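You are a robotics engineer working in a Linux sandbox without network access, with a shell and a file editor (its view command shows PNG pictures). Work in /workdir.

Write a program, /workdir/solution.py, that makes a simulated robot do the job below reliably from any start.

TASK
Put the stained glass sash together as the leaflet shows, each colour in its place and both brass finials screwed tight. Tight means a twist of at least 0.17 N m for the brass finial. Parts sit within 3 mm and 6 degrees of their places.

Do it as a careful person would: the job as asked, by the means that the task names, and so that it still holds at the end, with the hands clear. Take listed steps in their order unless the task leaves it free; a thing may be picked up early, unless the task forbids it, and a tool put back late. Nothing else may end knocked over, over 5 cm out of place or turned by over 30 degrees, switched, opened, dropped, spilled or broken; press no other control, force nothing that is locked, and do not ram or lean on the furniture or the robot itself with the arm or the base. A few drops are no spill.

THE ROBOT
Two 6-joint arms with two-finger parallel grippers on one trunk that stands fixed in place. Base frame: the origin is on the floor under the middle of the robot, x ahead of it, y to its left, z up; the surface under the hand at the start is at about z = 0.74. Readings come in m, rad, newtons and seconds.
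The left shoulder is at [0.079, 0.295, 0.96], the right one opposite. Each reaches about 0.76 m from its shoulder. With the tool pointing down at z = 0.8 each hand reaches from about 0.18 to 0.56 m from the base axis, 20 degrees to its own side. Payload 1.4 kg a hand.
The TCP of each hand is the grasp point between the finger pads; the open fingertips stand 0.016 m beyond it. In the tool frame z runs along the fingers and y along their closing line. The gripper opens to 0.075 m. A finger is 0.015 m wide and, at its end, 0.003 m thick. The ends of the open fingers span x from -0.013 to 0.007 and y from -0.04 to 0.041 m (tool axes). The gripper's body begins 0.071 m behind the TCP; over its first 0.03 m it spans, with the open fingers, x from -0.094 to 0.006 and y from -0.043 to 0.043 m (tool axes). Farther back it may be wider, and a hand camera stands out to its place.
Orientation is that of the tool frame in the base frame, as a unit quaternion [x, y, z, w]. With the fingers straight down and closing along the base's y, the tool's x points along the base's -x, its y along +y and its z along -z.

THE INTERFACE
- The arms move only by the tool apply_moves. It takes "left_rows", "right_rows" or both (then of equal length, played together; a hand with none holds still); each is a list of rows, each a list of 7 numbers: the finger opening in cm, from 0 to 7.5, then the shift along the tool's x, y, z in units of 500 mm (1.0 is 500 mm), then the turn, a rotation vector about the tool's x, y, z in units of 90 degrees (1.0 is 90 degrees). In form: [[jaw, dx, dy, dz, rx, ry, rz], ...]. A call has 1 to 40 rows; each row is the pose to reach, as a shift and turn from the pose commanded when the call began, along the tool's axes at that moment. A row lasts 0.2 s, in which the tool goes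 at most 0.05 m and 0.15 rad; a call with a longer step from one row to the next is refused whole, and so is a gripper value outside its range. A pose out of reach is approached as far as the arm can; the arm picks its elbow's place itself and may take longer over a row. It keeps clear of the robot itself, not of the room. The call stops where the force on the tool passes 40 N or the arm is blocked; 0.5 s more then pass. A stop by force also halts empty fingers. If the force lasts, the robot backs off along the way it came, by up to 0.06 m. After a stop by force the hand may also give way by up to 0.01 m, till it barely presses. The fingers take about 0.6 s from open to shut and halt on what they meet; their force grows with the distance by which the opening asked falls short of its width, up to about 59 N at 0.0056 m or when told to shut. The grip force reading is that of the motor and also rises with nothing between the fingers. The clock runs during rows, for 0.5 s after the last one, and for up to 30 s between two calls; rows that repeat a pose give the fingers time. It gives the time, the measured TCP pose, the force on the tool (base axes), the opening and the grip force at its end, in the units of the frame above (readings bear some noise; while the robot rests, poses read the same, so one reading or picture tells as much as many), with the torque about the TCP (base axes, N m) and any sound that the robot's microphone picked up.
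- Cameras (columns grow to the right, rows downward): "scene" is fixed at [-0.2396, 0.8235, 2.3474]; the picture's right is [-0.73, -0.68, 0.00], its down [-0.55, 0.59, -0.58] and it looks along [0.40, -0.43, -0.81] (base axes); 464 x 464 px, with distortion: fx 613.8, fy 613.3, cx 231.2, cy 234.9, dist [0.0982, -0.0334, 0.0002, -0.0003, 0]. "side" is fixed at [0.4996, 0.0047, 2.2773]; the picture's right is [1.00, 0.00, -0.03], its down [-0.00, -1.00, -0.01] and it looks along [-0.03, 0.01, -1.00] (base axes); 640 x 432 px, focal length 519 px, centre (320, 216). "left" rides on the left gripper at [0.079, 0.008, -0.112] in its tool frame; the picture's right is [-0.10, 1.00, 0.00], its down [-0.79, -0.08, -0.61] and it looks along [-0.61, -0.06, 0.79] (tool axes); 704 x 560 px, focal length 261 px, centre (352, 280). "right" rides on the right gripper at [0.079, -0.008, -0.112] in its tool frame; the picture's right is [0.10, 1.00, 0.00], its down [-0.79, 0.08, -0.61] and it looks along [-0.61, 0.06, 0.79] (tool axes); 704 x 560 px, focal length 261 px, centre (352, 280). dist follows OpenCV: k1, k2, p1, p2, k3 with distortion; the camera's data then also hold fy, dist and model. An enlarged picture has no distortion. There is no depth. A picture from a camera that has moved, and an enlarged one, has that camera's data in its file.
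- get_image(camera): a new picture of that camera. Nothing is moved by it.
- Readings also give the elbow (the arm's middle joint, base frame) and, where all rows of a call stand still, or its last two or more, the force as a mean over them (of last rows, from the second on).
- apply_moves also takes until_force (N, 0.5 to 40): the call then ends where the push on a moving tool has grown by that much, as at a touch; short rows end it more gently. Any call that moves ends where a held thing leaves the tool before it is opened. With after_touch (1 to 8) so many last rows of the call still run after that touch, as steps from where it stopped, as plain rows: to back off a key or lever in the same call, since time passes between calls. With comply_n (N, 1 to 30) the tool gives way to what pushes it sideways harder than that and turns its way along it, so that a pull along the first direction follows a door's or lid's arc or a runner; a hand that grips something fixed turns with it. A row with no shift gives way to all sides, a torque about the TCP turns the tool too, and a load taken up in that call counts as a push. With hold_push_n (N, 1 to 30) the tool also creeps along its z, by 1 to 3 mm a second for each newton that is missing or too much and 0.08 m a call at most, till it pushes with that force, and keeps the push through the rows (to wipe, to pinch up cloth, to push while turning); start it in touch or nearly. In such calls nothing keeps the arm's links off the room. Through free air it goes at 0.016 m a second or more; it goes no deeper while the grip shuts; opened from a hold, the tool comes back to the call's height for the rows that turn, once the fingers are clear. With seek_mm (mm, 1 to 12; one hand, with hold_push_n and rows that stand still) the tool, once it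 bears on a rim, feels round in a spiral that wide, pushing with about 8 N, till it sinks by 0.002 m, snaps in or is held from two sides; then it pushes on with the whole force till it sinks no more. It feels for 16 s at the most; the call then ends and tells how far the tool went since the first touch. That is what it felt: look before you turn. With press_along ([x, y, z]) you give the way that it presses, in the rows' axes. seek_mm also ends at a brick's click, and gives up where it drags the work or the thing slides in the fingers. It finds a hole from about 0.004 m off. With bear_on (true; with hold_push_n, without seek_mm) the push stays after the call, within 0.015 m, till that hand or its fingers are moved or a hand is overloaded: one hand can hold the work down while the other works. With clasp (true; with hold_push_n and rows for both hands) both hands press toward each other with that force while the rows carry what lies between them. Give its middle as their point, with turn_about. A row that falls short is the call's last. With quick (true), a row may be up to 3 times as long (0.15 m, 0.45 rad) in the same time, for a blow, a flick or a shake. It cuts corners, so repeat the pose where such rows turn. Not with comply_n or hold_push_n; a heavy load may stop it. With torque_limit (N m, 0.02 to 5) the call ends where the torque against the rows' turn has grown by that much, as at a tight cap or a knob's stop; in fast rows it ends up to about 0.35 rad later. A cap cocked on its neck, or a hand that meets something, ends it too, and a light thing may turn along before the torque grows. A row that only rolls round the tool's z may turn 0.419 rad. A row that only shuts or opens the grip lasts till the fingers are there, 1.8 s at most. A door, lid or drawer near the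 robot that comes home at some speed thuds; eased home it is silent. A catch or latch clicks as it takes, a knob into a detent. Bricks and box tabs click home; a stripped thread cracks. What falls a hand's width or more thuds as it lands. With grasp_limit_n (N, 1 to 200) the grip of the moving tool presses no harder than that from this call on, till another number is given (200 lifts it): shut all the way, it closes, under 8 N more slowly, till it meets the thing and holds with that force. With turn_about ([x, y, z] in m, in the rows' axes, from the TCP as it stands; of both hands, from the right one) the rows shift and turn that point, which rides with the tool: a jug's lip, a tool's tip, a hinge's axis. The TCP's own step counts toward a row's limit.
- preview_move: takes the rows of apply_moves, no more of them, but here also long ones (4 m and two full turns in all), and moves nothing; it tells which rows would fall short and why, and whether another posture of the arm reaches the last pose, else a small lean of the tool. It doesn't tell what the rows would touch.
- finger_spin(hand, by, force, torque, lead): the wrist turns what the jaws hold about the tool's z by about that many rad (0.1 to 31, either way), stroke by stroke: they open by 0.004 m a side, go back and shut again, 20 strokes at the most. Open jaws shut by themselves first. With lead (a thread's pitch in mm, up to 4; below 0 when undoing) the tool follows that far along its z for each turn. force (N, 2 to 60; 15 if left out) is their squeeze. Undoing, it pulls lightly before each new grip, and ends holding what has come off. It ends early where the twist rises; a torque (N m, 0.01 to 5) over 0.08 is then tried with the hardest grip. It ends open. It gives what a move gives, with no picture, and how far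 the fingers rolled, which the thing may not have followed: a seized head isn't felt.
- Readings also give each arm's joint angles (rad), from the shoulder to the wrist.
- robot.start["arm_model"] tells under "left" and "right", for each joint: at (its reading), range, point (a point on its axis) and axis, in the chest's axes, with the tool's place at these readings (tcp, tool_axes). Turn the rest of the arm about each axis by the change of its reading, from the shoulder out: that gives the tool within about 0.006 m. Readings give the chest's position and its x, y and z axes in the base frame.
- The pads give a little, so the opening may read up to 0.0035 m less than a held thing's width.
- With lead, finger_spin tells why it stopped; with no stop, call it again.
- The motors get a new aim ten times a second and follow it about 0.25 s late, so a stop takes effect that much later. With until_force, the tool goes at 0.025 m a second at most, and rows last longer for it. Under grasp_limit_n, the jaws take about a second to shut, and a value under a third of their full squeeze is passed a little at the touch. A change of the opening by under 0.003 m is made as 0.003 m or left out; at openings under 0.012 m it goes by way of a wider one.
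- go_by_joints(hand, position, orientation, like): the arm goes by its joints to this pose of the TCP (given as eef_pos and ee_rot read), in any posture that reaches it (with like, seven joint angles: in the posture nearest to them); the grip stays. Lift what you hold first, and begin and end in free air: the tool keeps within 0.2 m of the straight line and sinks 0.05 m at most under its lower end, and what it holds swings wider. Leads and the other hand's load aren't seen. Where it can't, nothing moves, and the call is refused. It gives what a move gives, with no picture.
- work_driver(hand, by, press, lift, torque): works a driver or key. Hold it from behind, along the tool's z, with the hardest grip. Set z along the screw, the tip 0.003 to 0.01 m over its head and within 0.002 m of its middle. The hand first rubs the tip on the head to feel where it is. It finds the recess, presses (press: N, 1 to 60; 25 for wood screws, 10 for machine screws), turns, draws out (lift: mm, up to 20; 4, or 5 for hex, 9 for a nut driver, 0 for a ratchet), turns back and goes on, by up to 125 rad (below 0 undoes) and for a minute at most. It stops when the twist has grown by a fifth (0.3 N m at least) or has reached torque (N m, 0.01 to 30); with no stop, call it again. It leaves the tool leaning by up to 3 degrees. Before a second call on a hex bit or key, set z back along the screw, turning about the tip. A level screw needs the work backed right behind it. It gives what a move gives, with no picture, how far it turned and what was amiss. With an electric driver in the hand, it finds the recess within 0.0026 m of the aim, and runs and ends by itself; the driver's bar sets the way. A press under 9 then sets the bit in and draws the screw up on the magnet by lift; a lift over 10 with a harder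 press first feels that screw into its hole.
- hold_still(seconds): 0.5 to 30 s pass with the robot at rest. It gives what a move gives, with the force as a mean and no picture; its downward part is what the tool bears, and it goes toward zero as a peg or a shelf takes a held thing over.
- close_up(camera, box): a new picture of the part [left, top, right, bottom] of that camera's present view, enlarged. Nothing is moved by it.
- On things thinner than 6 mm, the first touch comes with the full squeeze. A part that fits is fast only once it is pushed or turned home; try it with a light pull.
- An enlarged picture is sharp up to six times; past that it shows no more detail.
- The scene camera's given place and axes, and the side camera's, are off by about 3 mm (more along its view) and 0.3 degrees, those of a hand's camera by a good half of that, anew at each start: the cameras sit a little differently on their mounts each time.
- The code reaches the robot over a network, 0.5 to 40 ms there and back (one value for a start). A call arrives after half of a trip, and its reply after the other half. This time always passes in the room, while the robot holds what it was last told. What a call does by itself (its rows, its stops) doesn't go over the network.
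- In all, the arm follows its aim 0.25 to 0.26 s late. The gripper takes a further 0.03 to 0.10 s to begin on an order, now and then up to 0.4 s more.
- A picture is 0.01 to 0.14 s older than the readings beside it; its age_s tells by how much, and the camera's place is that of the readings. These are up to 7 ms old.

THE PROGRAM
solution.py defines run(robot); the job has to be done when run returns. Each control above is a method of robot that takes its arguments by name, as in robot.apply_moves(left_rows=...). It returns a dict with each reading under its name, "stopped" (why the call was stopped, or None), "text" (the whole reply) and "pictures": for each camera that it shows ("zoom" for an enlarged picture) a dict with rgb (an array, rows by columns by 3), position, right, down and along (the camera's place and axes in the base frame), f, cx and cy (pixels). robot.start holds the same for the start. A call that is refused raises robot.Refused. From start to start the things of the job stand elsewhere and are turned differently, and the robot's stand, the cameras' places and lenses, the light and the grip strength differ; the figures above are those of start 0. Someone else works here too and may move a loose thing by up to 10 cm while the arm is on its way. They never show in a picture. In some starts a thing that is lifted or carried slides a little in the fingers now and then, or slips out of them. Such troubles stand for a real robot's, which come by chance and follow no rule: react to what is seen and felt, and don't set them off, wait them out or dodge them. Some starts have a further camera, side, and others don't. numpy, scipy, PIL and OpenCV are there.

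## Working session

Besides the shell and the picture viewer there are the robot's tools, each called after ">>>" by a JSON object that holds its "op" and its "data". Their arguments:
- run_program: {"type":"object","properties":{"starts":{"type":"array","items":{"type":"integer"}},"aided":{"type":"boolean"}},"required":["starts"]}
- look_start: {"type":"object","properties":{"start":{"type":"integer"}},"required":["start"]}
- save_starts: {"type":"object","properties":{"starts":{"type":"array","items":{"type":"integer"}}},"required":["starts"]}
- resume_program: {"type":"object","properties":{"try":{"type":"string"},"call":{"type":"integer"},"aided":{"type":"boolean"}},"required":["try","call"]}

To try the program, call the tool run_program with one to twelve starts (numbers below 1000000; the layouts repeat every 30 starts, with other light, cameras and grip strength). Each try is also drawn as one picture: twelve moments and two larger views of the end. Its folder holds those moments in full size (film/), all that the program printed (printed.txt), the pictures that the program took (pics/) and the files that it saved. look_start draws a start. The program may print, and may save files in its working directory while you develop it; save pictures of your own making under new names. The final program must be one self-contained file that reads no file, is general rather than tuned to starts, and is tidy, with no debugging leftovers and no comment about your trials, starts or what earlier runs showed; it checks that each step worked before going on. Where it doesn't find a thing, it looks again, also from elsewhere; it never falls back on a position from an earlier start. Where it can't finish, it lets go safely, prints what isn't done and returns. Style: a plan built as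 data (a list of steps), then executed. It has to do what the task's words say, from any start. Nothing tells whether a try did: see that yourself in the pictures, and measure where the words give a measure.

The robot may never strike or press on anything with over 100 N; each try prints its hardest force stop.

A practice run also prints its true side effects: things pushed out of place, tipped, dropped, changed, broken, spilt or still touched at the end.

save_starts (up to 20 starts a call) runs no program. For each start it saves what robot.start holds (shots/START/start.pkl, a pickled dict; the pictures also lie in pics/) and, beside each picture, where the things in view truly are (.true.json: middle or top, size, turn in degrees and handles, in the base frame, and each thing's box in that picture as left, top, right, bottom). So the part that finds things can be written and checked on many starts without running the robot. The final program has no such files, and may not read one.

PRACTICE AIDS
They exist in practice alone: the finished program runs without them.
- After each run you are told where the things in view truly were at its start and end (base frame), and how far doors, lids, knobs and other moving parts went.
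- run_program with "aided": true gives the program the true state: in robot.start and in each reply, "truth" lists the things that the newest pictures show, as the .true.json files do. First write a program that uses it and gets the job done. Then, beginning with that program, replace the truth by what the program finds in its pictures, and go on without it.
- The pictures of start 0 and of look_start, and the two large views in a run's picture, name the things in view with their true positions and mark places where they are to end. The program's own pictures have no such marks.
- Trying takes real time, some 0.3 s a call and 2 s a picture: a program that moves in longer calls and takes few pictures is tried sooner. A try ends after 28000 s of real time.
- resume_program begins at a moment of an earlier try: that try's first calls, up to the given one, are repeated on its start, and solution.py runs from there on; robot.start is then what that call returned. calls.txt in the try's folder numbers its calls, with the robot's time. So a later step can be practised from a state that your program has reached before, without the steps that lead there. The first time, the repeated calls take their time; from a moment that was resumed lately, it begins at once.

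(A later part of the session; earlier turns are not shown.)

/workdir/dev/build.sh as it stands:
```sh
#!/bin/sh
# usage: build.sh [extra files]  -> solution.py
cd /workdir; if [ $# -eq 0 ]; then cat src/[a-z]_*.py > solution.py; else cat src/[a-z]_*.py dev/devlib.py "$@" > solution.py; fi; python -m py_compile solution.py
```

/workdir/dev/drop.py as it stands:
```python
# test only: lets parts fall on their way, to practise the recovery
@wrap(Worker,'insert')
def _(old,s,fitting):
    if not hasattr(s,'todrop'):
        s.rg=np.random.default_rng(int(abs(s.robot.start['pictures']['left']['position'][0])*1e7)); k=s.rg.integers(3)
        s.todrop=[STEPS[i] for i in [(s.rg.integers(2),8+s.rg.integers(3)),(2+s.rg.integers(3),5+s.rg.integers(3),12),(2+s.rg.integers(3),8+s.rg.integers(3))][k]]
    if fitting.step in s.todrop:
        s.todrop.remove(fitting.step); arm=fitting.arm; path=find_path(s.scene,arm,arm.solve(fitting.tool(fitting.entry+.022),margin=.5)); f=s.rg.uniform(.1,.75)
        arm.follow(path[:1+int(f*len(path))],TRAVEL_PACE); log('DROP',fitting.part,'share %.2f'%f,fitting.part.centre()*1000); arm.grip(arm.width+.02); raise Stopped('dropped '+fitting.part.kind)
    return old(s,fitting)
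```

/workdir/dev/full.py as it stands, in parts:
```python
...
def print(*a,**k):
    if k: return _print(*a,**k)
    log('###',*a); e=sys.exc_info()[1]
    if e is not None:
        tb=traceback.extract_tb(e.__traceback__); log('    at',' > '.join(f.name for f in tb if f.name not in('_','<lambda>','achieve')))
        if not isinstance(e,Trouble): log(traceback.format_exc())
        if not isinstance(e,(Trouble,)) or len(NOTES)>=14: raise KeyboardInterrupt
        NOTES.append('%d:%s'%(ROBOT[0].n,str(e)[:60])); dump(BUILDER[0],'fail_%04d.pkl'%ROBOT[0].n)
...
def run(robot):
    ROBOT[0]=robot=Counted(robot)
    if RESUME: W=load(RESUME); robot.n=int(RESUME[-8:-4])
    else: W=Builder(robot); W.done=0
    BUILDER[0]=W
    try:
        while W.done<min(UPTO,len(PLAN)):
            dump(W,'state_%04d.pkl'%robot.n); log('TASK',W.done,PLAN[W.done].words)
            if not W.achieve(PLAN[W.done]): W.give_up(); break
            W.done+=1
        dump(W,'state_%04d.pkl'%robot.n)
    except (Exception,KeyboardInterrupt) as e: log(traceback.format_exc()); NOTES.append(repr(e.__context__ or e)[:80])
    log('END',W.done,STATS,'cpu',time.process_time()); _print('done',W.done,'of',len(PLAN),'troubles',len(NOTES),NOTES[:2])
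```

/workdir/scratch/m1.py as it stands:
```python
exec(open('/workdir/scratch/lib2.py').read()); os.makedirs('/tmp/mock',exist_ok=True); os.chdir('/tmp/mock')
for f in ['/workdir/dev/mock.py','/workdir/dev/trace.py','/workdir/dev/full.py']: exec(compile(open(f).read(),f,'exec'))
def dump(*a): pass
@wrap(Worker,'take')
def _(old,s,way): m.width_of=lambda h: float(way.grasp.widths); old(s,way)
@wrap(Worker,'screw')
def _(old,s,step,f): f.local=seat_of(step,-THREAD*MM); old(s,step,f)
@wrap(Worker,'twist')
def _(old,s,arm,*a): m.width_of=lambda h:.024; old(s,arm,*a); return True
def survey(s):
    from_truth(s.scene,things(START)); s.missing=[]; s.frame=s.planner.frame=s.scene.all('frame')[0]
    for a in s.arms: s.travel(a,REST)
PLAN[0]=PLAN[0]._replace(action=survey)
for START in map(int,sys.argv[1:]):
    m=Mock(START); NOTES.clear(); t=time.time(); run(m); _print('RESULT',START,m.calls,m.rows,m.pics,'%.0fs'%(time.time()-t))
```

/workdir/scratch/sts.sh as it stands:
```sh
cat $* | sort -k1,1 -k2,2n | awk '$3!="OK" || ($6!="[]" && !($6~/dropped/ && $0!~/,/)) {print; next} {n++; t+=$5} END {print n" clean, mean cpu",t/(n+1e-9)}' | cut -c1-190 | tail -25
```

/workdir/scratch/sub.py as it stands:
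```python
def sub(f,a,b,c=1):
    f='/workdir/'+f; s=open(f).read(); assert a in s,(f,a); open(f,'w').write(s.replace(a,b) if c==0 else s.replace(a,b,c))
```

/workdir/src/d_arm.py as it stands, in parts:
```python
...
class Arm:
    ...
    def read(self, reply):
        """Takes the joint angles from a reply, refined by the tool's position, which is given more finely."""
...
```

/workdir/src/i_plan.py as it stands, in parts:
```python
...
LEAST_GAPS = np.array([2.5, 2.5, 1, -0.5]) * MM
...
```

View /workdir/scratch/a.png

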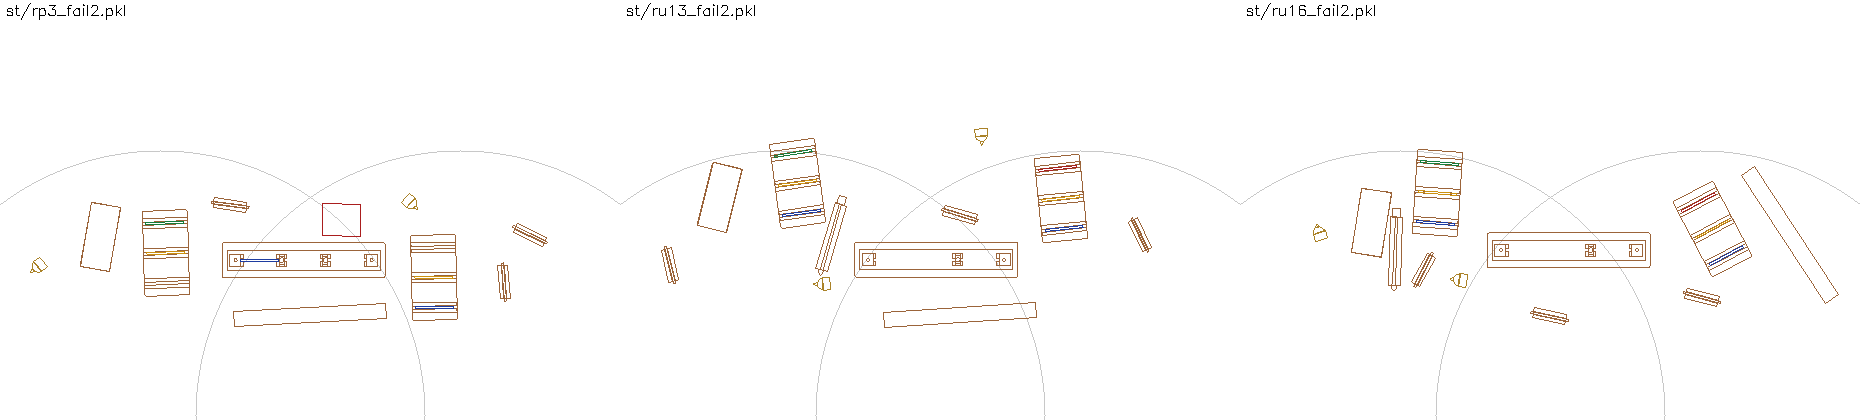

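```bash
cd /workdir; python - <<'EOF'
exec(open('/workdir/scratch/sub.py').read())
sub('dev/full.py',"or len(NOTES)>=14: raise","or len(NOTES)>=14 or sum(n.split(':',1)[1]==str(e)[:60] for n in NOTES[-2:])==2-('no hand' in str(e)) and 'no hand' in NOTES[-1]+'no hand'*('no hand' not in str(e)): raise")
EOF
sed -i "s/_print('done',W.done,'of',len(PLAN),'troubles',len(NOTES),NOTES\[:2\])/_print('done',W.done,'of',len(PLAN),'troubles',len(NOTES),NOTES[-1:])/" dev/full.py
sh dev/build.sh dev/trace.py dev/full.py dev/drop.py
OMP_NUM_THREADS=1 timeout 200 python scratch/m1.py 7 2>&1 | tail -2 | cut -c1-200
```

```text
done 19 of 19 troubles 0 []
RESULT 7 555 2502 133 58s
```

>>> {"op": "run_program", "data": {"starts": [151,152,155,157,159,162,164,166,167,168,169,172]}}

```text
start 151: the program ran to its end; ended at 480 s after 271 calls; force stops 0; side effects: none; picture: runs/026_start151/film.png
truly, at the start (base frame, m): sash frame middle [0.663, 0.039, 0.837], turned -59.0 degrees; upright bar middle [0.326, 0.428, 0.828], turned -103.0 degrees; upright bar middle [0.394, 0.412, 0.828], turned -103.0 degrees; blue pane middle [0.308, 0.287, 0.778], turned -90.0 degrees; red pane middle [0.489, -0.266, 0.778], turned -102.0 degrees; blue pane middle [0.372, -0.24, 0.778], turned -102.0 degrees; yellow pane middle [0.431, -0.253, 0.778], turned -102.0 degrees; green pane middle [0.428, 0.287, 0.778], turned -90.0 degrees; yellow pane middle [0.368, 0.287, 0.778], turned -90.0 degrees; cross bar middle [0.682, 0.268, 0.747], turned 8.0 degrees; cross bar middle [0.458, 0.06, 0.747], turned -138.0 degrees; cross bar middle [0.521, -0.027, 0.747], turned -85.0 degrees; head rail middle [0.304, 0.033, 0.75], turned -70.0 degrees; brass finial middle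 [0.613, 0.435, 0.752], turned -116.0 degrees; brass finial middle [0.433, -0.111, 0.752], turned 110.0 degrees; pane rack middle [0.368, 0.287, 0.75], turned -90.0 degrees
truly, at the end (base frame, m): sash frame middle [0.346, 0.032, 0.837], turned -89.0 degrees; upright bar middle [0.346, 0.076, 0.831], turned 91.0 degrees; upright bar middle [0.347, -0.012, 0.831], turned 92.0 degrees; blue pane middle [0.345, 0.12, 0.798], turned -88.0 degrees; red pane middle [0.409, 0.02, 0.746], turned -86.0 degrees; blue pane middle [0.372, -0.24, 0.778], turned -102.0 degrees; yellow pane middle [0.43, -0.253, 0.778], turned -102.0 degrees; green pane middle [0.428, 0.287, 0.778], turned -90.0 degrees; yellow pane middle [0.368, 0.287, 0.778], turned -90.0 degrees; cross bar middle [0.539, 0.322, 0.747], turned -49.0 degrees; cross bar middle [0.338, 0.538, 0.747], turned -170.0 degrees; cross bar middle [0.402, -0.419, 0.747], turned -33.0 degrees; head rail middle [0.401, -0.518, 0.75], turned 179.0 degrees; brass finial middle [0.613, 0.435, 0.752], turned -116.0 degrees; brass finial middle [0.518, -0.402, 0.752], turned 156.0 degrees; mullion block middle [0.36, 0.42, 0.751], turned -103.0 degrees
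done 5 of 19 troubles 3 ["Trouble('no hand can bring a red pane to its seat')"]

start 152: the program ran to its end; ended at 623 s after 284 calls; force stops 0; side effects: none; picture: runs/026_start152/film.png
truly, at the start (base frame, m): sash frame middle [0.48, 0.05, 0.837], turned -90.0 degrees; upright bar middle [0.376, 0.442, 0.828], turned -82.0 degrees; upright bar middle [0.446, 0.451, 0.828], turned -82.0 degrees; blue pane middle [0.397, 0.333, 0.778], turned -102.0 degrees; red pane middle [0.497, -0.239, 0.778], turned -112.0 degrees; blue pane middle [0.386, -0.194, 0.778], turned -112.0 degrees; yellow pane middle [0.441, -0.217, 0.778], turned -112.0 degrees; green pane middle [0.514, 0.307, 0.778], turned -102.0 degrees; yellow pane middle [0.456, 0.32, 0.778], turned -102.0 degrees; cross bar middle [0.578, 0.001, 0.747], turned -94.0 degrees; cross bar middle [0.556, 0.189, 0.747], turned -66.0 degrees; cross bar middle [0.565, -0.115, 0.747], turned 90.0 degrees; head rail middle [0.298, 0.072, 0.75], turned 101.0 degrees; brass finial middle [0.59, 0.358, 0.752], turned -36.0 degrees; brass finial middle [0.387, -0.037, 0.752], turned -107.0 degrees; pane rack middle [0.456, 0.32, 0.75], turned -102.0 degrees
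truly, at the end (base frame, m): sash frame middle [0.338, 0.002, 0.837], turned -110.0 degrees; upright bar middle [0.324, -0.04, 0.831], turned 70.0 degrees; upright bar middle [0.482, 0.306, 0.756], turned 122.0 degrees; blue pane middle [0.397, 0.333, 0.778], turned -102.0 degrees; red pane middle [0.497, -0.239, 0.778], turned -112.0 degrees; blue pane middle [0.386, -0.194, 0.778], turned -112.0 degrees; yellow pane middle [0.441, -0.217, 0.778], turned -112.0 degrees; green pane middle [0.518, 0.306, 0.778], turned -102.0 degrees; yellow pane middle [0.455, 0.32, 0.778], turned -102.0 degrees; cross bar middle [0.455, -0.358, 0.747], turned 169.0 degrees; cross bar middle [0.556, 0.189, 0.747], turned -66.0 degrees; cross bar middle [0.565, -0.115, 0.747], turned 90.0 degrees; head rail middle [0.415, -0.437, 0.75], turned -18.0 degrees; brass finial middle [0.294, 0.187, 0.752], turned -34.0 degrees; brass finial middle [0.349, 0.568, 0.752], turned 142.0 degrees; mullion block middle [0.41, 0.446, 0.751], turned -82.0 degrees
done 3 of 19 troubles 4 ["Trouble('not found: upright')"]

start 155: the program ran to its end; ended at 1194 s after 671 calls; force stops 0; side effects: or pane is still touched; picture: runs/026_start155/film.png
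truly, at the start (base frame, m): sash frame middle [0.514, 0.012, 0.837], turned -82.0 degrees; upright bar middle [0.415, 0.455, 0.828], turned -87.0 degrees; upright bar middle [0.485, 0.459, 0.828], turned -87.0 degrees; blue pane middle [0.516, 0.297, 0.778], turned -80.0 degrees; red pane middle [0.571, -0.259, 0.778], turned -92.0 degrees; blue pane middle [0.451, -0.255, 0.778], turned -92.0 degrees; yellow pane middle [0.511, -0.257, 0.778], turned -92.0 degrees; green pane middle [0.635, 0.317, 0.778], turned -80.0 degrees; yellow pane middle [0.576, 0.307, 0.778], turned -80.0 degrees; cross bar middle [0.414, 0.032, 0.747], turned 81.0 degrees; cross bar middle [0.656, 0.133, 0.747], turned -7.0 degrees; cross bar middle [0.398, -0.107, 0.747], turned -71.0 degrees; head rail middle [0.319, 0.003, 0.75], turned -100.0 degrees; brass finial middle [0.32, 0.341, 0.752], turned -21.0 degrees; brass finial middle [0.381, -0.227, 0.752], turned -126.0 degrees; mullion block middle [0.45, 0.457, 0.751], turned -87.0 degrees
truly, at the end (base frame, m): sash frame middle [0.326, 0.002, 0.837], turned -89.0 degrees; upright bar middle [0.327, -0.042, 0.831], turned 92.0 degrees; upright bar middle [0.324, 0.045, 0.831], turned 91.0 degrees; blue pane middle [0.324, 0.09, 0.798], turned -90.0 degrees; red pane middle [0.325, 0.002, 0.798], turned -88.0 degrees; blue pane middle [0.327, -0.086, 0.798], turned 91.0 degrees; yellow pane middle [0.323, 0.088, 0.87], turned -91.0 degrees; green pane middle [0.325, 0.001, 0.87], turned -87.0 degrees; yellow pane middle [0.514, -0.259, 0.784], turned 0.0 degrees; cross bar middle [0.324, 0.089, 0.834], turned 89.0 degrees; cross bar middle [0.325, 0.001, 0.834], turned -88.0 degrees; cross bar middle [0.327, -0.086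, 0.834], turned -89.0 degrees; head rail middle [0.484, -0.476, 0.75], turned -155.0 degrees; brass finial middle [0.32, 0.341, 0.752], turned -21.0 degrees; brass finial middle [0.381, -0.227, 0.752], turned -126.0 degrees; pane rack middle [0.51, -0.257, 0.75], turned -92.0 degrees
done 12 of 19 troubles 5 ['Lost("the yellow pane isn\'t where it was")']

start 157: the program ran to its end; ended at 414 s after 189 calls; force stops 0; side effects: none; picture: runs/026_start157/film.png
truly, at the start (base frame, m): sash frame middle [0.476, 0.027, 0.837], turned -87.0 degrees; upright bar middle [0.454, 0.458, 0.828], turned -88.0 degrees; upright bar middle [0.524, 0.46, 0.828], turned -88.0 degrees; blue pane middle [0.407, 0.268, 0.778], turned -85.0 degrees; red pane middle [0.512, -0.219, 0.778], turned -73.0 degrees; blue pane middle [0.398, -0.255, 0.778], turned -73.0 degrees; yellow pane middle [0.455, -0.237, 0.778], turned -73.0 degrees; green pane middle [0.527, 0.278, 0.778], turned -85.0 degrees; yellow pane middle [0.467, 0.273, 0.778], turned -85.0 degrees; cross bar middle [0.658, 0.094, 0.747], turned -159.0 degrees; cross bar middle [0.382, 0.156, 0.747], turned -63.0 degrees; cross bar middle [0.564, 0.142, 0.747], turned -88.0 degrees; head rail middle [0.277, -0.164, 0.75], turned 101.0 degrees; brass finial middle [0.297, 0.482, 0.752], turned 168.0 degrees; brass finial middle [0.362, 0.012, 0.752], turned -32.0 degrees; pane rack middle [0.455, -0.237, 0.75], turned -73.0 degrees
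truly, at the end (base frame, m): sash frame middle [0.349, 0.0, 0.837], turned -70.0 degrees; upright bar middle [0.37, 0.138, 0.75], turned 24.0 degrees; upright bar middle [0.364, -0.041, 0.831], turned 110.0 degrees; blue pane middle [0.407, 0.268, 0.778], turned -85.0 degrees; red pane middle [0.512, -0.219, 0.778], turned -73.0 degrees; blue pane middle [0.398, -0.255, 0.778], turned -73.0 degrees; yellow pane middle [0.455, -0.237, 0.778], turned -73.0 degrees; green pane middle [0.527, 0.278, 0.778], turned -85.0 degrees; yellow pane middle [0.467, 0.273, 0.778], turned -85.0 degrees; cross bar middle [0.312, 0.56, 0.747], turned -158.0 degrees; cross bar middle [0.397, 0.169, 0.747], turned -48.0 degrees; cross bar middle [0.564, 0.142, 0.747], turned -88.0 degrees; head rail middle [0.277, -0.164, 0.75], turned 101.0 degrees; brass finial middle [0.297, 0.482, 0.752], turned 168.0 degrees; brass finial middle [0.453, -0.366, 0.752], turned -23.0 degrees; pane rack middle [0.467, 0.273, 0.75], turned -85.0 degrees
done 3 of 19 troubles 5 ["Trouble('no hand can bring a upright to its seat')"]

start 159: the program ran to its end; ended at 2101 s after 1180 calls; force stops 0; side effects: none; picture: runs/026_start159/film.png
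truly, at the start (base frame, m): sash frame middle [0.564, 0.254, 0.837], turned 1.0 degrees; upright bar middle [0.343, 0.518, 0.828], turned -92.0 degrees; upright bar middle [0.413, 0.516, 0.828], turned -92.0 degrees; blue pane middle [0.439, 0.391, 0.778], turned -89.0 degrees; red pane middle [0.652, -0.137, 0.778], turned -88.0 degrees; blue pane middle [0.532, -0.141, 0.778], turned -88.0 degrees; yellow pane middle [0.592, -0.139, 0.778], turned -88.0 degrees; green pane middle [0.559, 0.393, 0.778], turned -89.0 degrees; yellow pane middle [0.499, 0.392, 0.778], turned -89.0 degrees; cross bar middle [0.341, 0.354, 0.747], turned 100.0 degrees; cross bar middle [0.62, 0.045, 0.747], turned 63.0 degrees; cross bar middle [0.265, -0.063, 0.747], turned 47.0 degrees; head rail middle [0.43, 0.021, 0.75], turned -80.0 degrees; brass finial middle [0.404, 0.593, 0.752], turned 60.0 degrees; brass finial middle [0.255, 0.2, 0.752], turned 85.0 degrees; pane rack middle [0.499, 0.392, 0.75], turned -89.0 degrees
truly, at the end (base frame, m): sash frame middle [0.346, 0.009, 0.837], turned 90.0 degrees; upright bar middle [0.346, 0.053, 0.831], turned 91.0 degrees; upright bar middle [0.346, -0.035, 0.831], turned 90.0 degrees; blue pane middle [0.346, 0.097, 0.798], turned 90.0 degrees; red pane middle [0.346, 0.009, 0.798], turned 90.0 degrees; blue pane middle [0.347, -0.079, 0.798], turned -90.0 degrees; yellow pane middle [0.346, 0.097, 0.87], turned -89.0 degrees; green pane middle [0.347, 0.009, 0.87], turned 90.0 degrees; yellow pane middle [0.347, -0.079, 0.87], turned 90.0 degrees; cross bar middle [0.346, 0.097, 0.834], turned -89.0 degrees; cross bar middle [0.347, -0.079, 0.834], turned 90.0 degrees; cross bar middle [0.346, 0.009, 0.834], turned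 91.0 degrees; head rail middle [0.346, 0.01, 0.913], turned -90.0 degrees; brass finial middle [0.347, -0.127, 0.939], turned 48.0 degrees; brass finial middle [0.345, 0.145, 0.939], turned 146.0 degrees; mullion block middle [0.377, 0.517, 0.751], turned -92.0 degrees
done 19 of 19 troubles 5 ['612:the green pane stands a little elsewhere']

start 162: the program ran to its end; ended at 385 s after 214 calls; force stops 0; side effects: none; picture: runs/026_start162/film.png
truly, at the start (base frame, m): sash frame middle [0.674, 0.068, 0.837], turned -18.0 degrees; upright bar middle [0.442, 0.526, 0.828], turned -98.0 degrees; upright bar middle [0.512, 0.517, 0.828], turned -98.0 degrees; blue pane middle [0.374, 0.383, 0.778], turned -97.0 degrees; red pane middle [0.573, -0.184, 0.778], turned -91.0 degrees; blue pane middle [0.453, -0.183, 0.778], turned -91.0 degrees; yellow pane middle [0.513, -0.184, 0.778], turned -91.0 degrees; green pane middle [0.493, 0.369, 0.778], turned -97.0 degrees; yellow pane middle [0.433, 0.376, 0.778], turned -97.0 degrees; cross bar middle [0.563, 0.227, 0.747], turned 172.0 degrees; cross bar middle [0.448, 0.055, 0.747], turned -40.0 degrees; cross bar middle [0.342, -0.218, 0.747], turned -8.0 degrees; head rail middle [0.445, -0.085, 0.75], turned 8.0 degrees; brass finial middle [0.358, 0.517, 0.752], turned 159.0 degrees; brass finial middle [0.313, -0.165, 0.752], turned 28.0 degrees; pane rack middle [0.433, 0.376, 0.75], turned -97.0 degrees
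truly, at the end (base frame, m): sash frame middle [0.342, 0.062, 0.837], turned -89.0 degrees; upright bar middle [0.341, 0.106, 0.831], turned 90.0 degrees; upright bar middle [0.342, 0.019, 0.831], turned 90.0 degrees; blue pane middle [0.306, 0.394, 0.742], turned -114.0 degrees; red pane middle [0.566, -0.185, 0.778], turned -90.0 degrees; blue pane middle [0.446, -0.184, 0.778], turned -90.0 degrees; yellow pane middle [0.506, -0.184, 0.778], turned -90.0 degrees; green pane middle [0.493, 0.369, 0.778], turned -97.0 degrees; yellow pane middle [0.433, 0.376, 0.778], turned -97.0 degrees; cross bar middle [0.563, 0.227, 0.747], turned 172.0 degrees; cross bar middle [0.417, -0.362, 0.747], turned 153.0 degrees; cross bar middle [0.342, -0.218, 0.747], turned -8.0 degrees; head rail middle [0.479, -0.323, 0.75], turned -22.0 degrees; brass finial middle [0.358, 0.517, 0.752], turned 159.0 degrees; brass finial middle [0.407, -0.452, 0.751], turned -70.0 degrees; pane rack middle [0.433, 0.376, 0.75], turned -97.0 degrees
done 4 of 19 troubles 4 ["Trouble('no hand can bring a blue pane to its seat')"]

start 164: the program ran to its end; ended at 2046 s after 1080 calls; force stops 0; side effects: none; picture: runs/026_start164/film.png
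truly, at the start (base frame, m): sash frame middle [0.567, 0.036, 0.837], turned -76.0 degrees; upright bar middle [0.362, 0.41, 0.828], turned -69.0 degrees; upright bar middle [0.428, 0.435, 0.828], turned -69.0 degrees; blue pane middle [0.52, 0.306, 0.778], turned -84.0 degrees; red pane middle [0.564, -0.227, 0.778], turned -76.0 degrees; blue pane middle [0.447, -0.257, 0.778], turned -76.0 degrees; yellow pane middle [0.506, -0.242, 0.778], turned -76.0 degrees; green pane middle [0.639, 0.32, 0.778], turned -84.0 degrees; yellow pane middle [0.58, 0.313, 0.778], turned -84.0 degrees; cross bar middle [0.431, -0.026, 0.747], turned -77.0 degrees; cross bar middle [0.32, -0.228, 0.747], turned -171.0 degrees; cross bar middle [0.445, 0.13, 0.747], turned 105.0 degrees; head rail middle [0.286, 0.306, 0.75], turned 90.0 degrees; brass finial middle [0.518, 0.457, 0.752], turned 107.0 degrees; brass finial middle [0.372, -0.335, 0.752], turned 46.0 degrees; mullion block middle [0.395, 0.423, 0.751], turned -69.0 degrees
truly, at the end (base frame, m): sash frame middle [0.337, 0.009, 0.837], turned -92.0 degrees; upright bar middle [0.336, -0.035, 0.831], turned -92.0 degrees; upright bar middle [0.339, 0.053, 0.831], turned 88.0 degrees; blue pane middle [0.34, 0.097, 0.798], turned -92.0 degrees; red pane middle [0.338, 0.008, 0.798], turned -92.0 degrees; blue pane middle [0.335, -0.079, 0.798], turned 88.0 degrees; yellow pane middle [0.334, -0.079, 0.87], turned 88.0 degrees; green pane middle [0.338, 0.01, 0.87], turned -92.0 degrees; yellow pane middle [0.341, 0.097, 0.87], turned -92.0 degrees; cross bar middle [0.338, 0.008, 0.834], turned -92.0 degrees; cross bar middle [0.335, -0.079, 0.834], turned -92.0 degrees; cross bar middle [0.341, 0.096, 0.834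], turned 88.0 degrees; head rail middle [0.337, 0.01, 0.913], turned -92.0 degrees; brass finial middle [0.342, 0.145, 0.939], turned 101.0 degrees; brass finial middle [0.332, -0.127, 0.939], turned -170.0 degrees; mullion block middle [0.395, 0.423, 0.751], turned -69.0 degrees
done 19 of 19 troubles 3 ['720:dropped finial']

start 166: the program ran to its end; ended at 1956 s after 1158 calls; force stops 0; side effects: none; picture: runs/026_start166/film.png
truly, at the start (base frame, m): sash frame middle [0.539, -0.016, 0.837], turned -79.0 degrees; upright bar middle [0.41, 0.362, 0.828], turned -99.0 degrees; upright bar middle [0.479, 0.352, 0.828], turned -99.0 degrees; blue pane middle [0.474, 0.229, 0.778], turned -94.0 degrees; red pane middle [0.485, -0.297, 0.778], turned -62.0 degrees; blue pane middle [0.379, -0.354, 0.778], turned -62.0 degrees; yellow pane middle [0.432, -0.325, 0.778], turned -62.0 degrees; green pane middle [0.594, 0.222, 0.778], turned -94.0 degrees; yellow pane middle [0.534, 0.225, 0.778], turned -94.0 degrees; cross bar middle [0.657, 0.271, 0.747], turned 87.0 degrees; cross bar middle [0.35, 0.253, 0.747], turned -29.0 degrees; cross bar middle [0.295, -0.304, 0.747], turned -105.0 degrees; head rail middle [0.397, 0.02, 0.75], turned 92.0 degrees; brass finial middle [0.33, 0.183, 0.752], turned 83.0 degrees; brass finial middle [0.321, -0.146, 0.752], turned 36.0 degrees; mullion block middle [0.445, 0.357, 0.751], turned -99.0 degrees
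truly, at the end (base frame, m): sash frame middle [0.373, -0.04, 0.837], turned -79.0 degrees; upright bar middle [0.364, 0.003, 0.831], turned 101.0 degrees; upright bar middle [0.382, -0.083, 0.831], turned -79.0 degrees; blue pane middle [0.391, -0.127, 0.798], turned 101.0 degrees; red pane middle [0.373, -0.041, 0.798], turned -79.0 degrees; blue pane middle [0.356, 0.046, 0.798], turned 101.0 degrees; yellow pane middle [0.39, -0.127, 0.87], turned 101.0 degrees; green pane middle [0.374, -0.041, 0.87], turned -79.0 degrees; yellow pane middle [0.356, 0.046, 0.87], turned 101.0 degrees; cross bar middle [0.356, 0.046, 0.834], turned -79.0 degrees; cross bar middle [0.373, -0.04, 0.834], turned -79.0 degrees; cross bar middle [0.39, -0.126, 0.834], turned -79.0 degrees; head rail middle [0.372, -0.041, 0.913], turned 101.0 degrees; brass finial middle [0.399, -0.174, 0.939], turned 128.0 degrees; brass finial middle [0.346, 0.093, 0.939], turned 88.0 degrees; mullion block middle [0.444, 0.357, 0.751], turned -99.0 degrees
done 19 of 19 troubles 3 ['619:dropped green pane']

start 167: the program ran to its end; ended at 593 s after 314 calls; force stops 0; side effects: or pane on the floor; picture: runs/026_start167/film.png
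truly, at the start (base frame, m): sash frame middle [0.48, 0.0, 0.837], turned -90.0 degrees; upright bar middle [0.279, 0.266, 0.828], turned -60.0 degrees; upright bar middle [0.339, 0.302, 0.828], turned -60.0 degrees; blue pane middle [0.435, 0.281, 0.778], turned -105.0 degrees; red pane middle [0.416, -0.267, 0.778], turned -77.0 degrees; blue pane middle [0.299, -0.295, 0.778], turned -77.0 degrees; yellow pane middle [0.358, -0.281, 0.778], turned -77.0 degrees; green pane middle [0.551, 0.25, 0.778], turned -105.0 degrees; yellow pane middle [0.493, 0.266, 0.778], turned -105.0 degrees; cross bar middle [0.41, -0.016, 0.747], turned 77.0 degrees; cross bar middle [0.555, -0.099, 0.747], turned 89.0 degrees; cross bar middle [0.547, 0.011, 0.747], turned 92.0 degrees; head rail middle [0.311, -0.038, 0.75], turned 86.0 degrees; brass finial middle [0.665, 0.017, 0.752], turned -167.0 degrees; brass finial middle [0.401, -0.176, 0.752], turned -130.0 degrees; pane rack middle [0.358, -0.281, 0.75], turned -77.0 degrees
truly, at the end (base frame, m): sash frame middle [0.389, 0.026, 0.837], turned -90.0 degrees; upright bar middle [0.389, -0.018, 0.831], turned -91.0 degrees; upright bar middle [0.389, 0.07, 0.831], turned -90.0 degrees; blue pane middle [0.389, 0.114, 0.798], turned -90.0 degrees; red pane middle [0.389, 0.026, 0.798], turned -90.0 degrees; blue pane middle [0.284, 0.062, 0.002], turned 28.0 degrees; yellow pane middle [0.361, -0.281, 0.778], turned -77.0 degrees; green pane middle [0.55, 0.25, 0.778], turned -105.0 degrees; yellow pane middle [0.492, 0.266, 0.778], turned -105.0 degrees; cross bar middle [0.428, -0.398, 0.747], turned 46.0 degrees; cross bar middle [0.555, -0.099, 0.747], turned 89.0 degrees; cross bar middle [0.547, 0.011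, 0.747], turned 92.0 degrees; head rail middle [0.311, -0.038, 0.75], turned 86.0 degrees; brass finial middle [0.665, 0.017, 0.752], turned -167.0 degrees; brass finial middle [0.424, 0.417, 0.752], turned -34.0 degrees; mullion block middle [0.309, 0.284, 0.751], turned -60.0 degrees
done 6 of 19 troubles 4 ["Trouble('not found: blue pane')"]

start 168: the program ran to its end; ended at 501 s after 229 calls; force stops 0; side effects: none; picture: runs/026_start168/film.png
truly, at the start (base frame, m): sash frame middle [0.505, 0.145, 0.837], turned 155.0 degrees; upright bar middle [0.446, 0.438, 0.828], turned -108.0 degrees; upright bar middle [0.513, 0.416, 0.828], turned -108.0 degrees; blue pane middle [0.489, 0.317, 0.778], turned -91.0 degrees; red pane middle [0.402, -0.248, 0.778], turned -108.0 degrees; blue pane middle [0.288, -0.211, 0.778], turned -108.0 degrees; yellow pane middle [0.345, -0.229, 0.778], turned -108.0 degrees; green pane middle [0.609, 0.314, 0.778], turned -91.0 degrees; yellow pane middle [0.549, 0.316, 0.778], turned -91.0 degrees; cross bar middle [0.514, 0.001, 0.747], turned -4.0 degrees; cross bar middle [0.29, 0.292, 0.747], turned -129.0 degrees; cross bar middle [0.48, -0.105, 0.747], turned 25.0 degrees; head rail middle [0.286, 0.029, 0.75], turned -91.0 degrees; brass finial middle [0.398, 0.323, 0.752], turned -152.0 degrees; brass finial middle [0.582, -0.076, 0.752], turned 107.0 degrees; pane rack middle [0.345, -0.229, 0.75], turned -108.0 degrees
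truly, at the end (base frame, m): sash frame middle [0.372, 0.031, 0.837], turned 90.0 degrees; upright bar middle [0.403, 0.346, 0.792], turned 94.0 degrees; upright bar middle [0.373, -0.012, 0.831], turned 90.0 degrees; blue pane middle [0.447, 0.316, 0.778], turned -92.0 degrees; red pane middle [0.402, -0.248, 0.778], turned -108.0 degrees; blue pane middle [0.288, -0.211, 0.778], turned -108.0 degrees; yellow pane middle [0.345, -0.229, 0.778], turned -108.0 degrees; green pane middle [0.563, 0.313, 0.778], turned -92.0 degrees; yellow pane middle [0.503, 0.315, 0.778], turned -92.0 degrees; cross bar middle [0.424, -0.39, 0.747], turned -18.0 degrees; cross bar middle [0.29, 0.292, 0.747], turned -129.0 degrees; cross bar middle [0.48, -0.105, 0.747], turned 25.0 degrees; head rail middle [0.286, 0.029, 0.75], turned -91.0 degrees; brass finial middle [0.35, 0.509, 0.752], turned 44.0 degrees; brass finial middle [0.582, -0.076, 0.752], turned 107.0 degrees; mullion block middle [0.479, 0.427, 0.751], turned -108.0 degrees
done 3 of 19 troubles 4 ['Lost("the upright isn\'t where it was")']

start 169: the program ran to its end; ended at 239 s after 113 calls; force stops 0; side effects: none; picture: runs/026_start169/film.png
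truly, at the start (base frame, m): sash frame middle [0.479, 0.014, 0.837], turned -93.0 degrees; upright bar middle [0.323, 0.304, 0.828], turned -57.0 degrees; upright bar middle [0.382, 0.341, 0.828], turned -57.0 degrees; blue pane middle [0.47, 0.246, 0.778], turned -82.0 degrees; red pane middle [0.551, -0.29, 0.778], turned -87.0 degrees; blue pane middle [0.431, -0.296, 0.778], turned -87.0 degrees; yellow pane middle [0.491, -0.293, 0.778], turned -87.0 degrees; green pane middle [0.589, 0.262, 0.778], turned -82.0 degrees; yellow pane middle [0.53, 0.254, 0.778], turned -82.0 degrees; cross bar middle [0.563, -0.152, 0.747], turned 92.0 degrees; cross bar middle [0.381, -0.046, 0.747], turned -82.0 degrees; cross bar middle [0.251, -0.019, 0.747], turned -90.0 degrees; head rail middle [0.319, 0.019, 0.75], turned -84.0 degrees; brass finial middle [0.619, 0.36, 0.752], turned 106.0 degrees; brass finial middle [0.363, -0.195, 0.752], turned -41.0 degrees; mullion block middle [0.352, 0.323, 0.751], turned -57.0 degrees
truly, at the end (base frame, m): sash frame middle [0.479, 0.014, 0.837], turned -93.0 degrees; upright bar middle [0.323, 0.304, 0.828], turned -57.0 degrees; upright bar middle [0.382, 0.341, 0.828], turned -57.0 degrees; blue pane middle [0.47, 0.246, 0.778], turned -82.0 degrees; red pane middle [0.551, -0.29, 0.778], turned -87.0 degrees; blue pane middle [0.431, -0.296, 0.778], turned -87.0 degrees; yellow pane middle [0.491, -0.293, 0.778], turned -87.0 degrees; green pane middle [0.589, 0.262, 0.778], turned -82.0 degrees; yellow pane middle [0.53, 0.254, 0.778], turned -82.0 degrees; cross bar middle [0.563, -0.152, 0.747], turned 92.0 degrees; cross bar middle [0.431, -0.444, 0.747], turned 161.0 degrees; cross bar middle [0.423, 0.481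, 0.747], turned 19.0 degrees; head rail middle [0.424, 0.559, 0.75], turned 18.0 degrees; brass finial middle [0.619, 0.36, 0.752], turned 106.0 degrees; brass finial middle [0.363, -0.195, 0.752], turned -41.0 degrees; pane rack middle [0.53, 0.254, 0.75], turned -82.0 degrees
done 1 of 19 troubles 3 ['Lost("the finial isn\'t where it was")']

start 172: the program ran to its end; ended at 243 s after 110 calls; force stops 0; side effects: or bar is still touched; picture: runs/026_start172/film.png
truly, at the start (base frame, m): sash frame middle [0.603, -0.065, 0.837], turned -6.0 degrees; upright bar middle [0.439, 0.362, 0.828], turned -86.0 degrees; upright bar middle [0.509, 0.367, 0.828], turned -86.0 degrees; blue pane middle [0.411, 0.234, 0.778], turned -109.0 degrees; red pane middle [0.471, -0.27, 0.778], turned -72.0 degrees; blue pane middle [0.357, -0.307, 0.778], turned -72.0 degrees; yellow pane middle [0.414, -0.289, 0.778], turned -72.0 degrees; green pane middle [0.525, 0.195, 0.778], turned -109.0 degrees; yellow pane middle [0.468, 0.215, 0.778], turned -109.0 degrees; cross bar middle [0.262, 0.317, 0.747], turned 96.0 degrees; cross bar middle [0.6, 0.088, 0.747], turned -116.0 degrees; cross bar middle [0.502, -0.152, 0.747], turned -11.0 degrees; head rail middle [0.346, -0.046, 0.75], turned 107.0 degrees; brass finial middle [0.273, 0.241, 0.752], turned 114.0 degrees; brass finial middle [0.337, -0.392, 0.752], turned 88.0 degrees; pane rack middle [0.414, -0.289, 0.75], turned -72.0 degrees
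truly, at the end (base frame, m): sash frame middle [0.603, -0.065, 0.837], turned -6.0 degrees; upright bar middle [0.439, 0.362, 0.828], turned -86.0 degrees; upright bar middle [0.509, 0.367, 0.828], turned -86.0 degrees; blue pane middle [0.411, 0.234, 0.778], turned -109.0 degrees; red pane middle [0.471, -0.27, 0.778], turned -72.0 degrees; blue pane middle [0.357, -0.307, 0.778], turned -72.0 degrees; yellow pane middle [0.414, -0.289, 0.778], turned -72.0 degrees; green pane middle [0.525, 0.195, 0.778], turned -109.0 degrees; yellow pane middle [0.468, 0.215, 0.778], turned -109.0 degrees; cross bar middle [0.262, 0.317, 0.747], turned 96.0 degrees; cross bar middle [0.619, 0.081, 0.751], turned -117.0 degrees; cross bar middle [0.375, -0.507, 0.747], turned -101.0 degrees; head rail middle [0.346, -0.046, 0.75], turned 107.0 degrees; brass finial middle [0.273, 0.241, 0.752], turned 114.0 degrees; brass finial middle [0.337, -0.392, 0.752], turned 88.0 degrees; pane rack middle [0.468, 0.215, 0.75], turned -109.0 degrees
done 1 of 19 troubles 7 ['Lost("the cross bar isn\'t where it was")']
```

```bash
cd /workdir && ls src dev runs | head -100 && wc -l src/*.py
```

```text
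dev:
build.sh
devlib.py
drop.py
ex1.py
ex10.py
ex11.py
ex12.py
ex2.py
ex3.py
ex4.py
ex5.py
ex6.py
ex7.py
ex8.py
ex9.py
ex_base.py
full.py
geom.py
kin.py
mock.py
models_dev.py
trace.py
vision_dev.py

runs:
003_start1
004_start0
005_start0
006_start0
007_start15
007_start20
008_start4
009_start0
010_start0
011_start7
012_start7
013_start7
014_start7
015_start7
016_start7
017_start7
018_start7
019_start7
020_start31
020_start32
020_start33
020_start35
020_start36
020_start38
020_start39
020_start41
020_start43
020_start46
021_start60
021_start61
021_start62
021_start64
021_start65
021_start67
021_start68
021_start69
022_start0
022_start1
023_start101
023_start102
023_start106
023_start110
023_start113
023_start117
023_start90
023_start94
023_start95
023_start96
023_start98
023_start99
024_start100
024_start113
024_start116
024_start90
024_start93
024_start99
025_start120
025_start123
025_start124
025_start126
025_start128
025_start130
025_start131
025_start133
025_start135
025_start141
025_start143
025_start146
026_start151
026_start152
026_start155
026_start157
026_start159
026_start162
   156 src/a_geometry.py
   172 src/b_shapes.py
   243 src/c_model.py
   193 src/d_arm.py
   189 src/e_scene.py
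   162 src/f_search.py
    77 src/g_grasps.py
   132 src/h_hands.py
   451 src/i_plan.py
   118 src/j_survey.py
   266 src/k_work.py
   185 src/l_main.py
  2344 total
```

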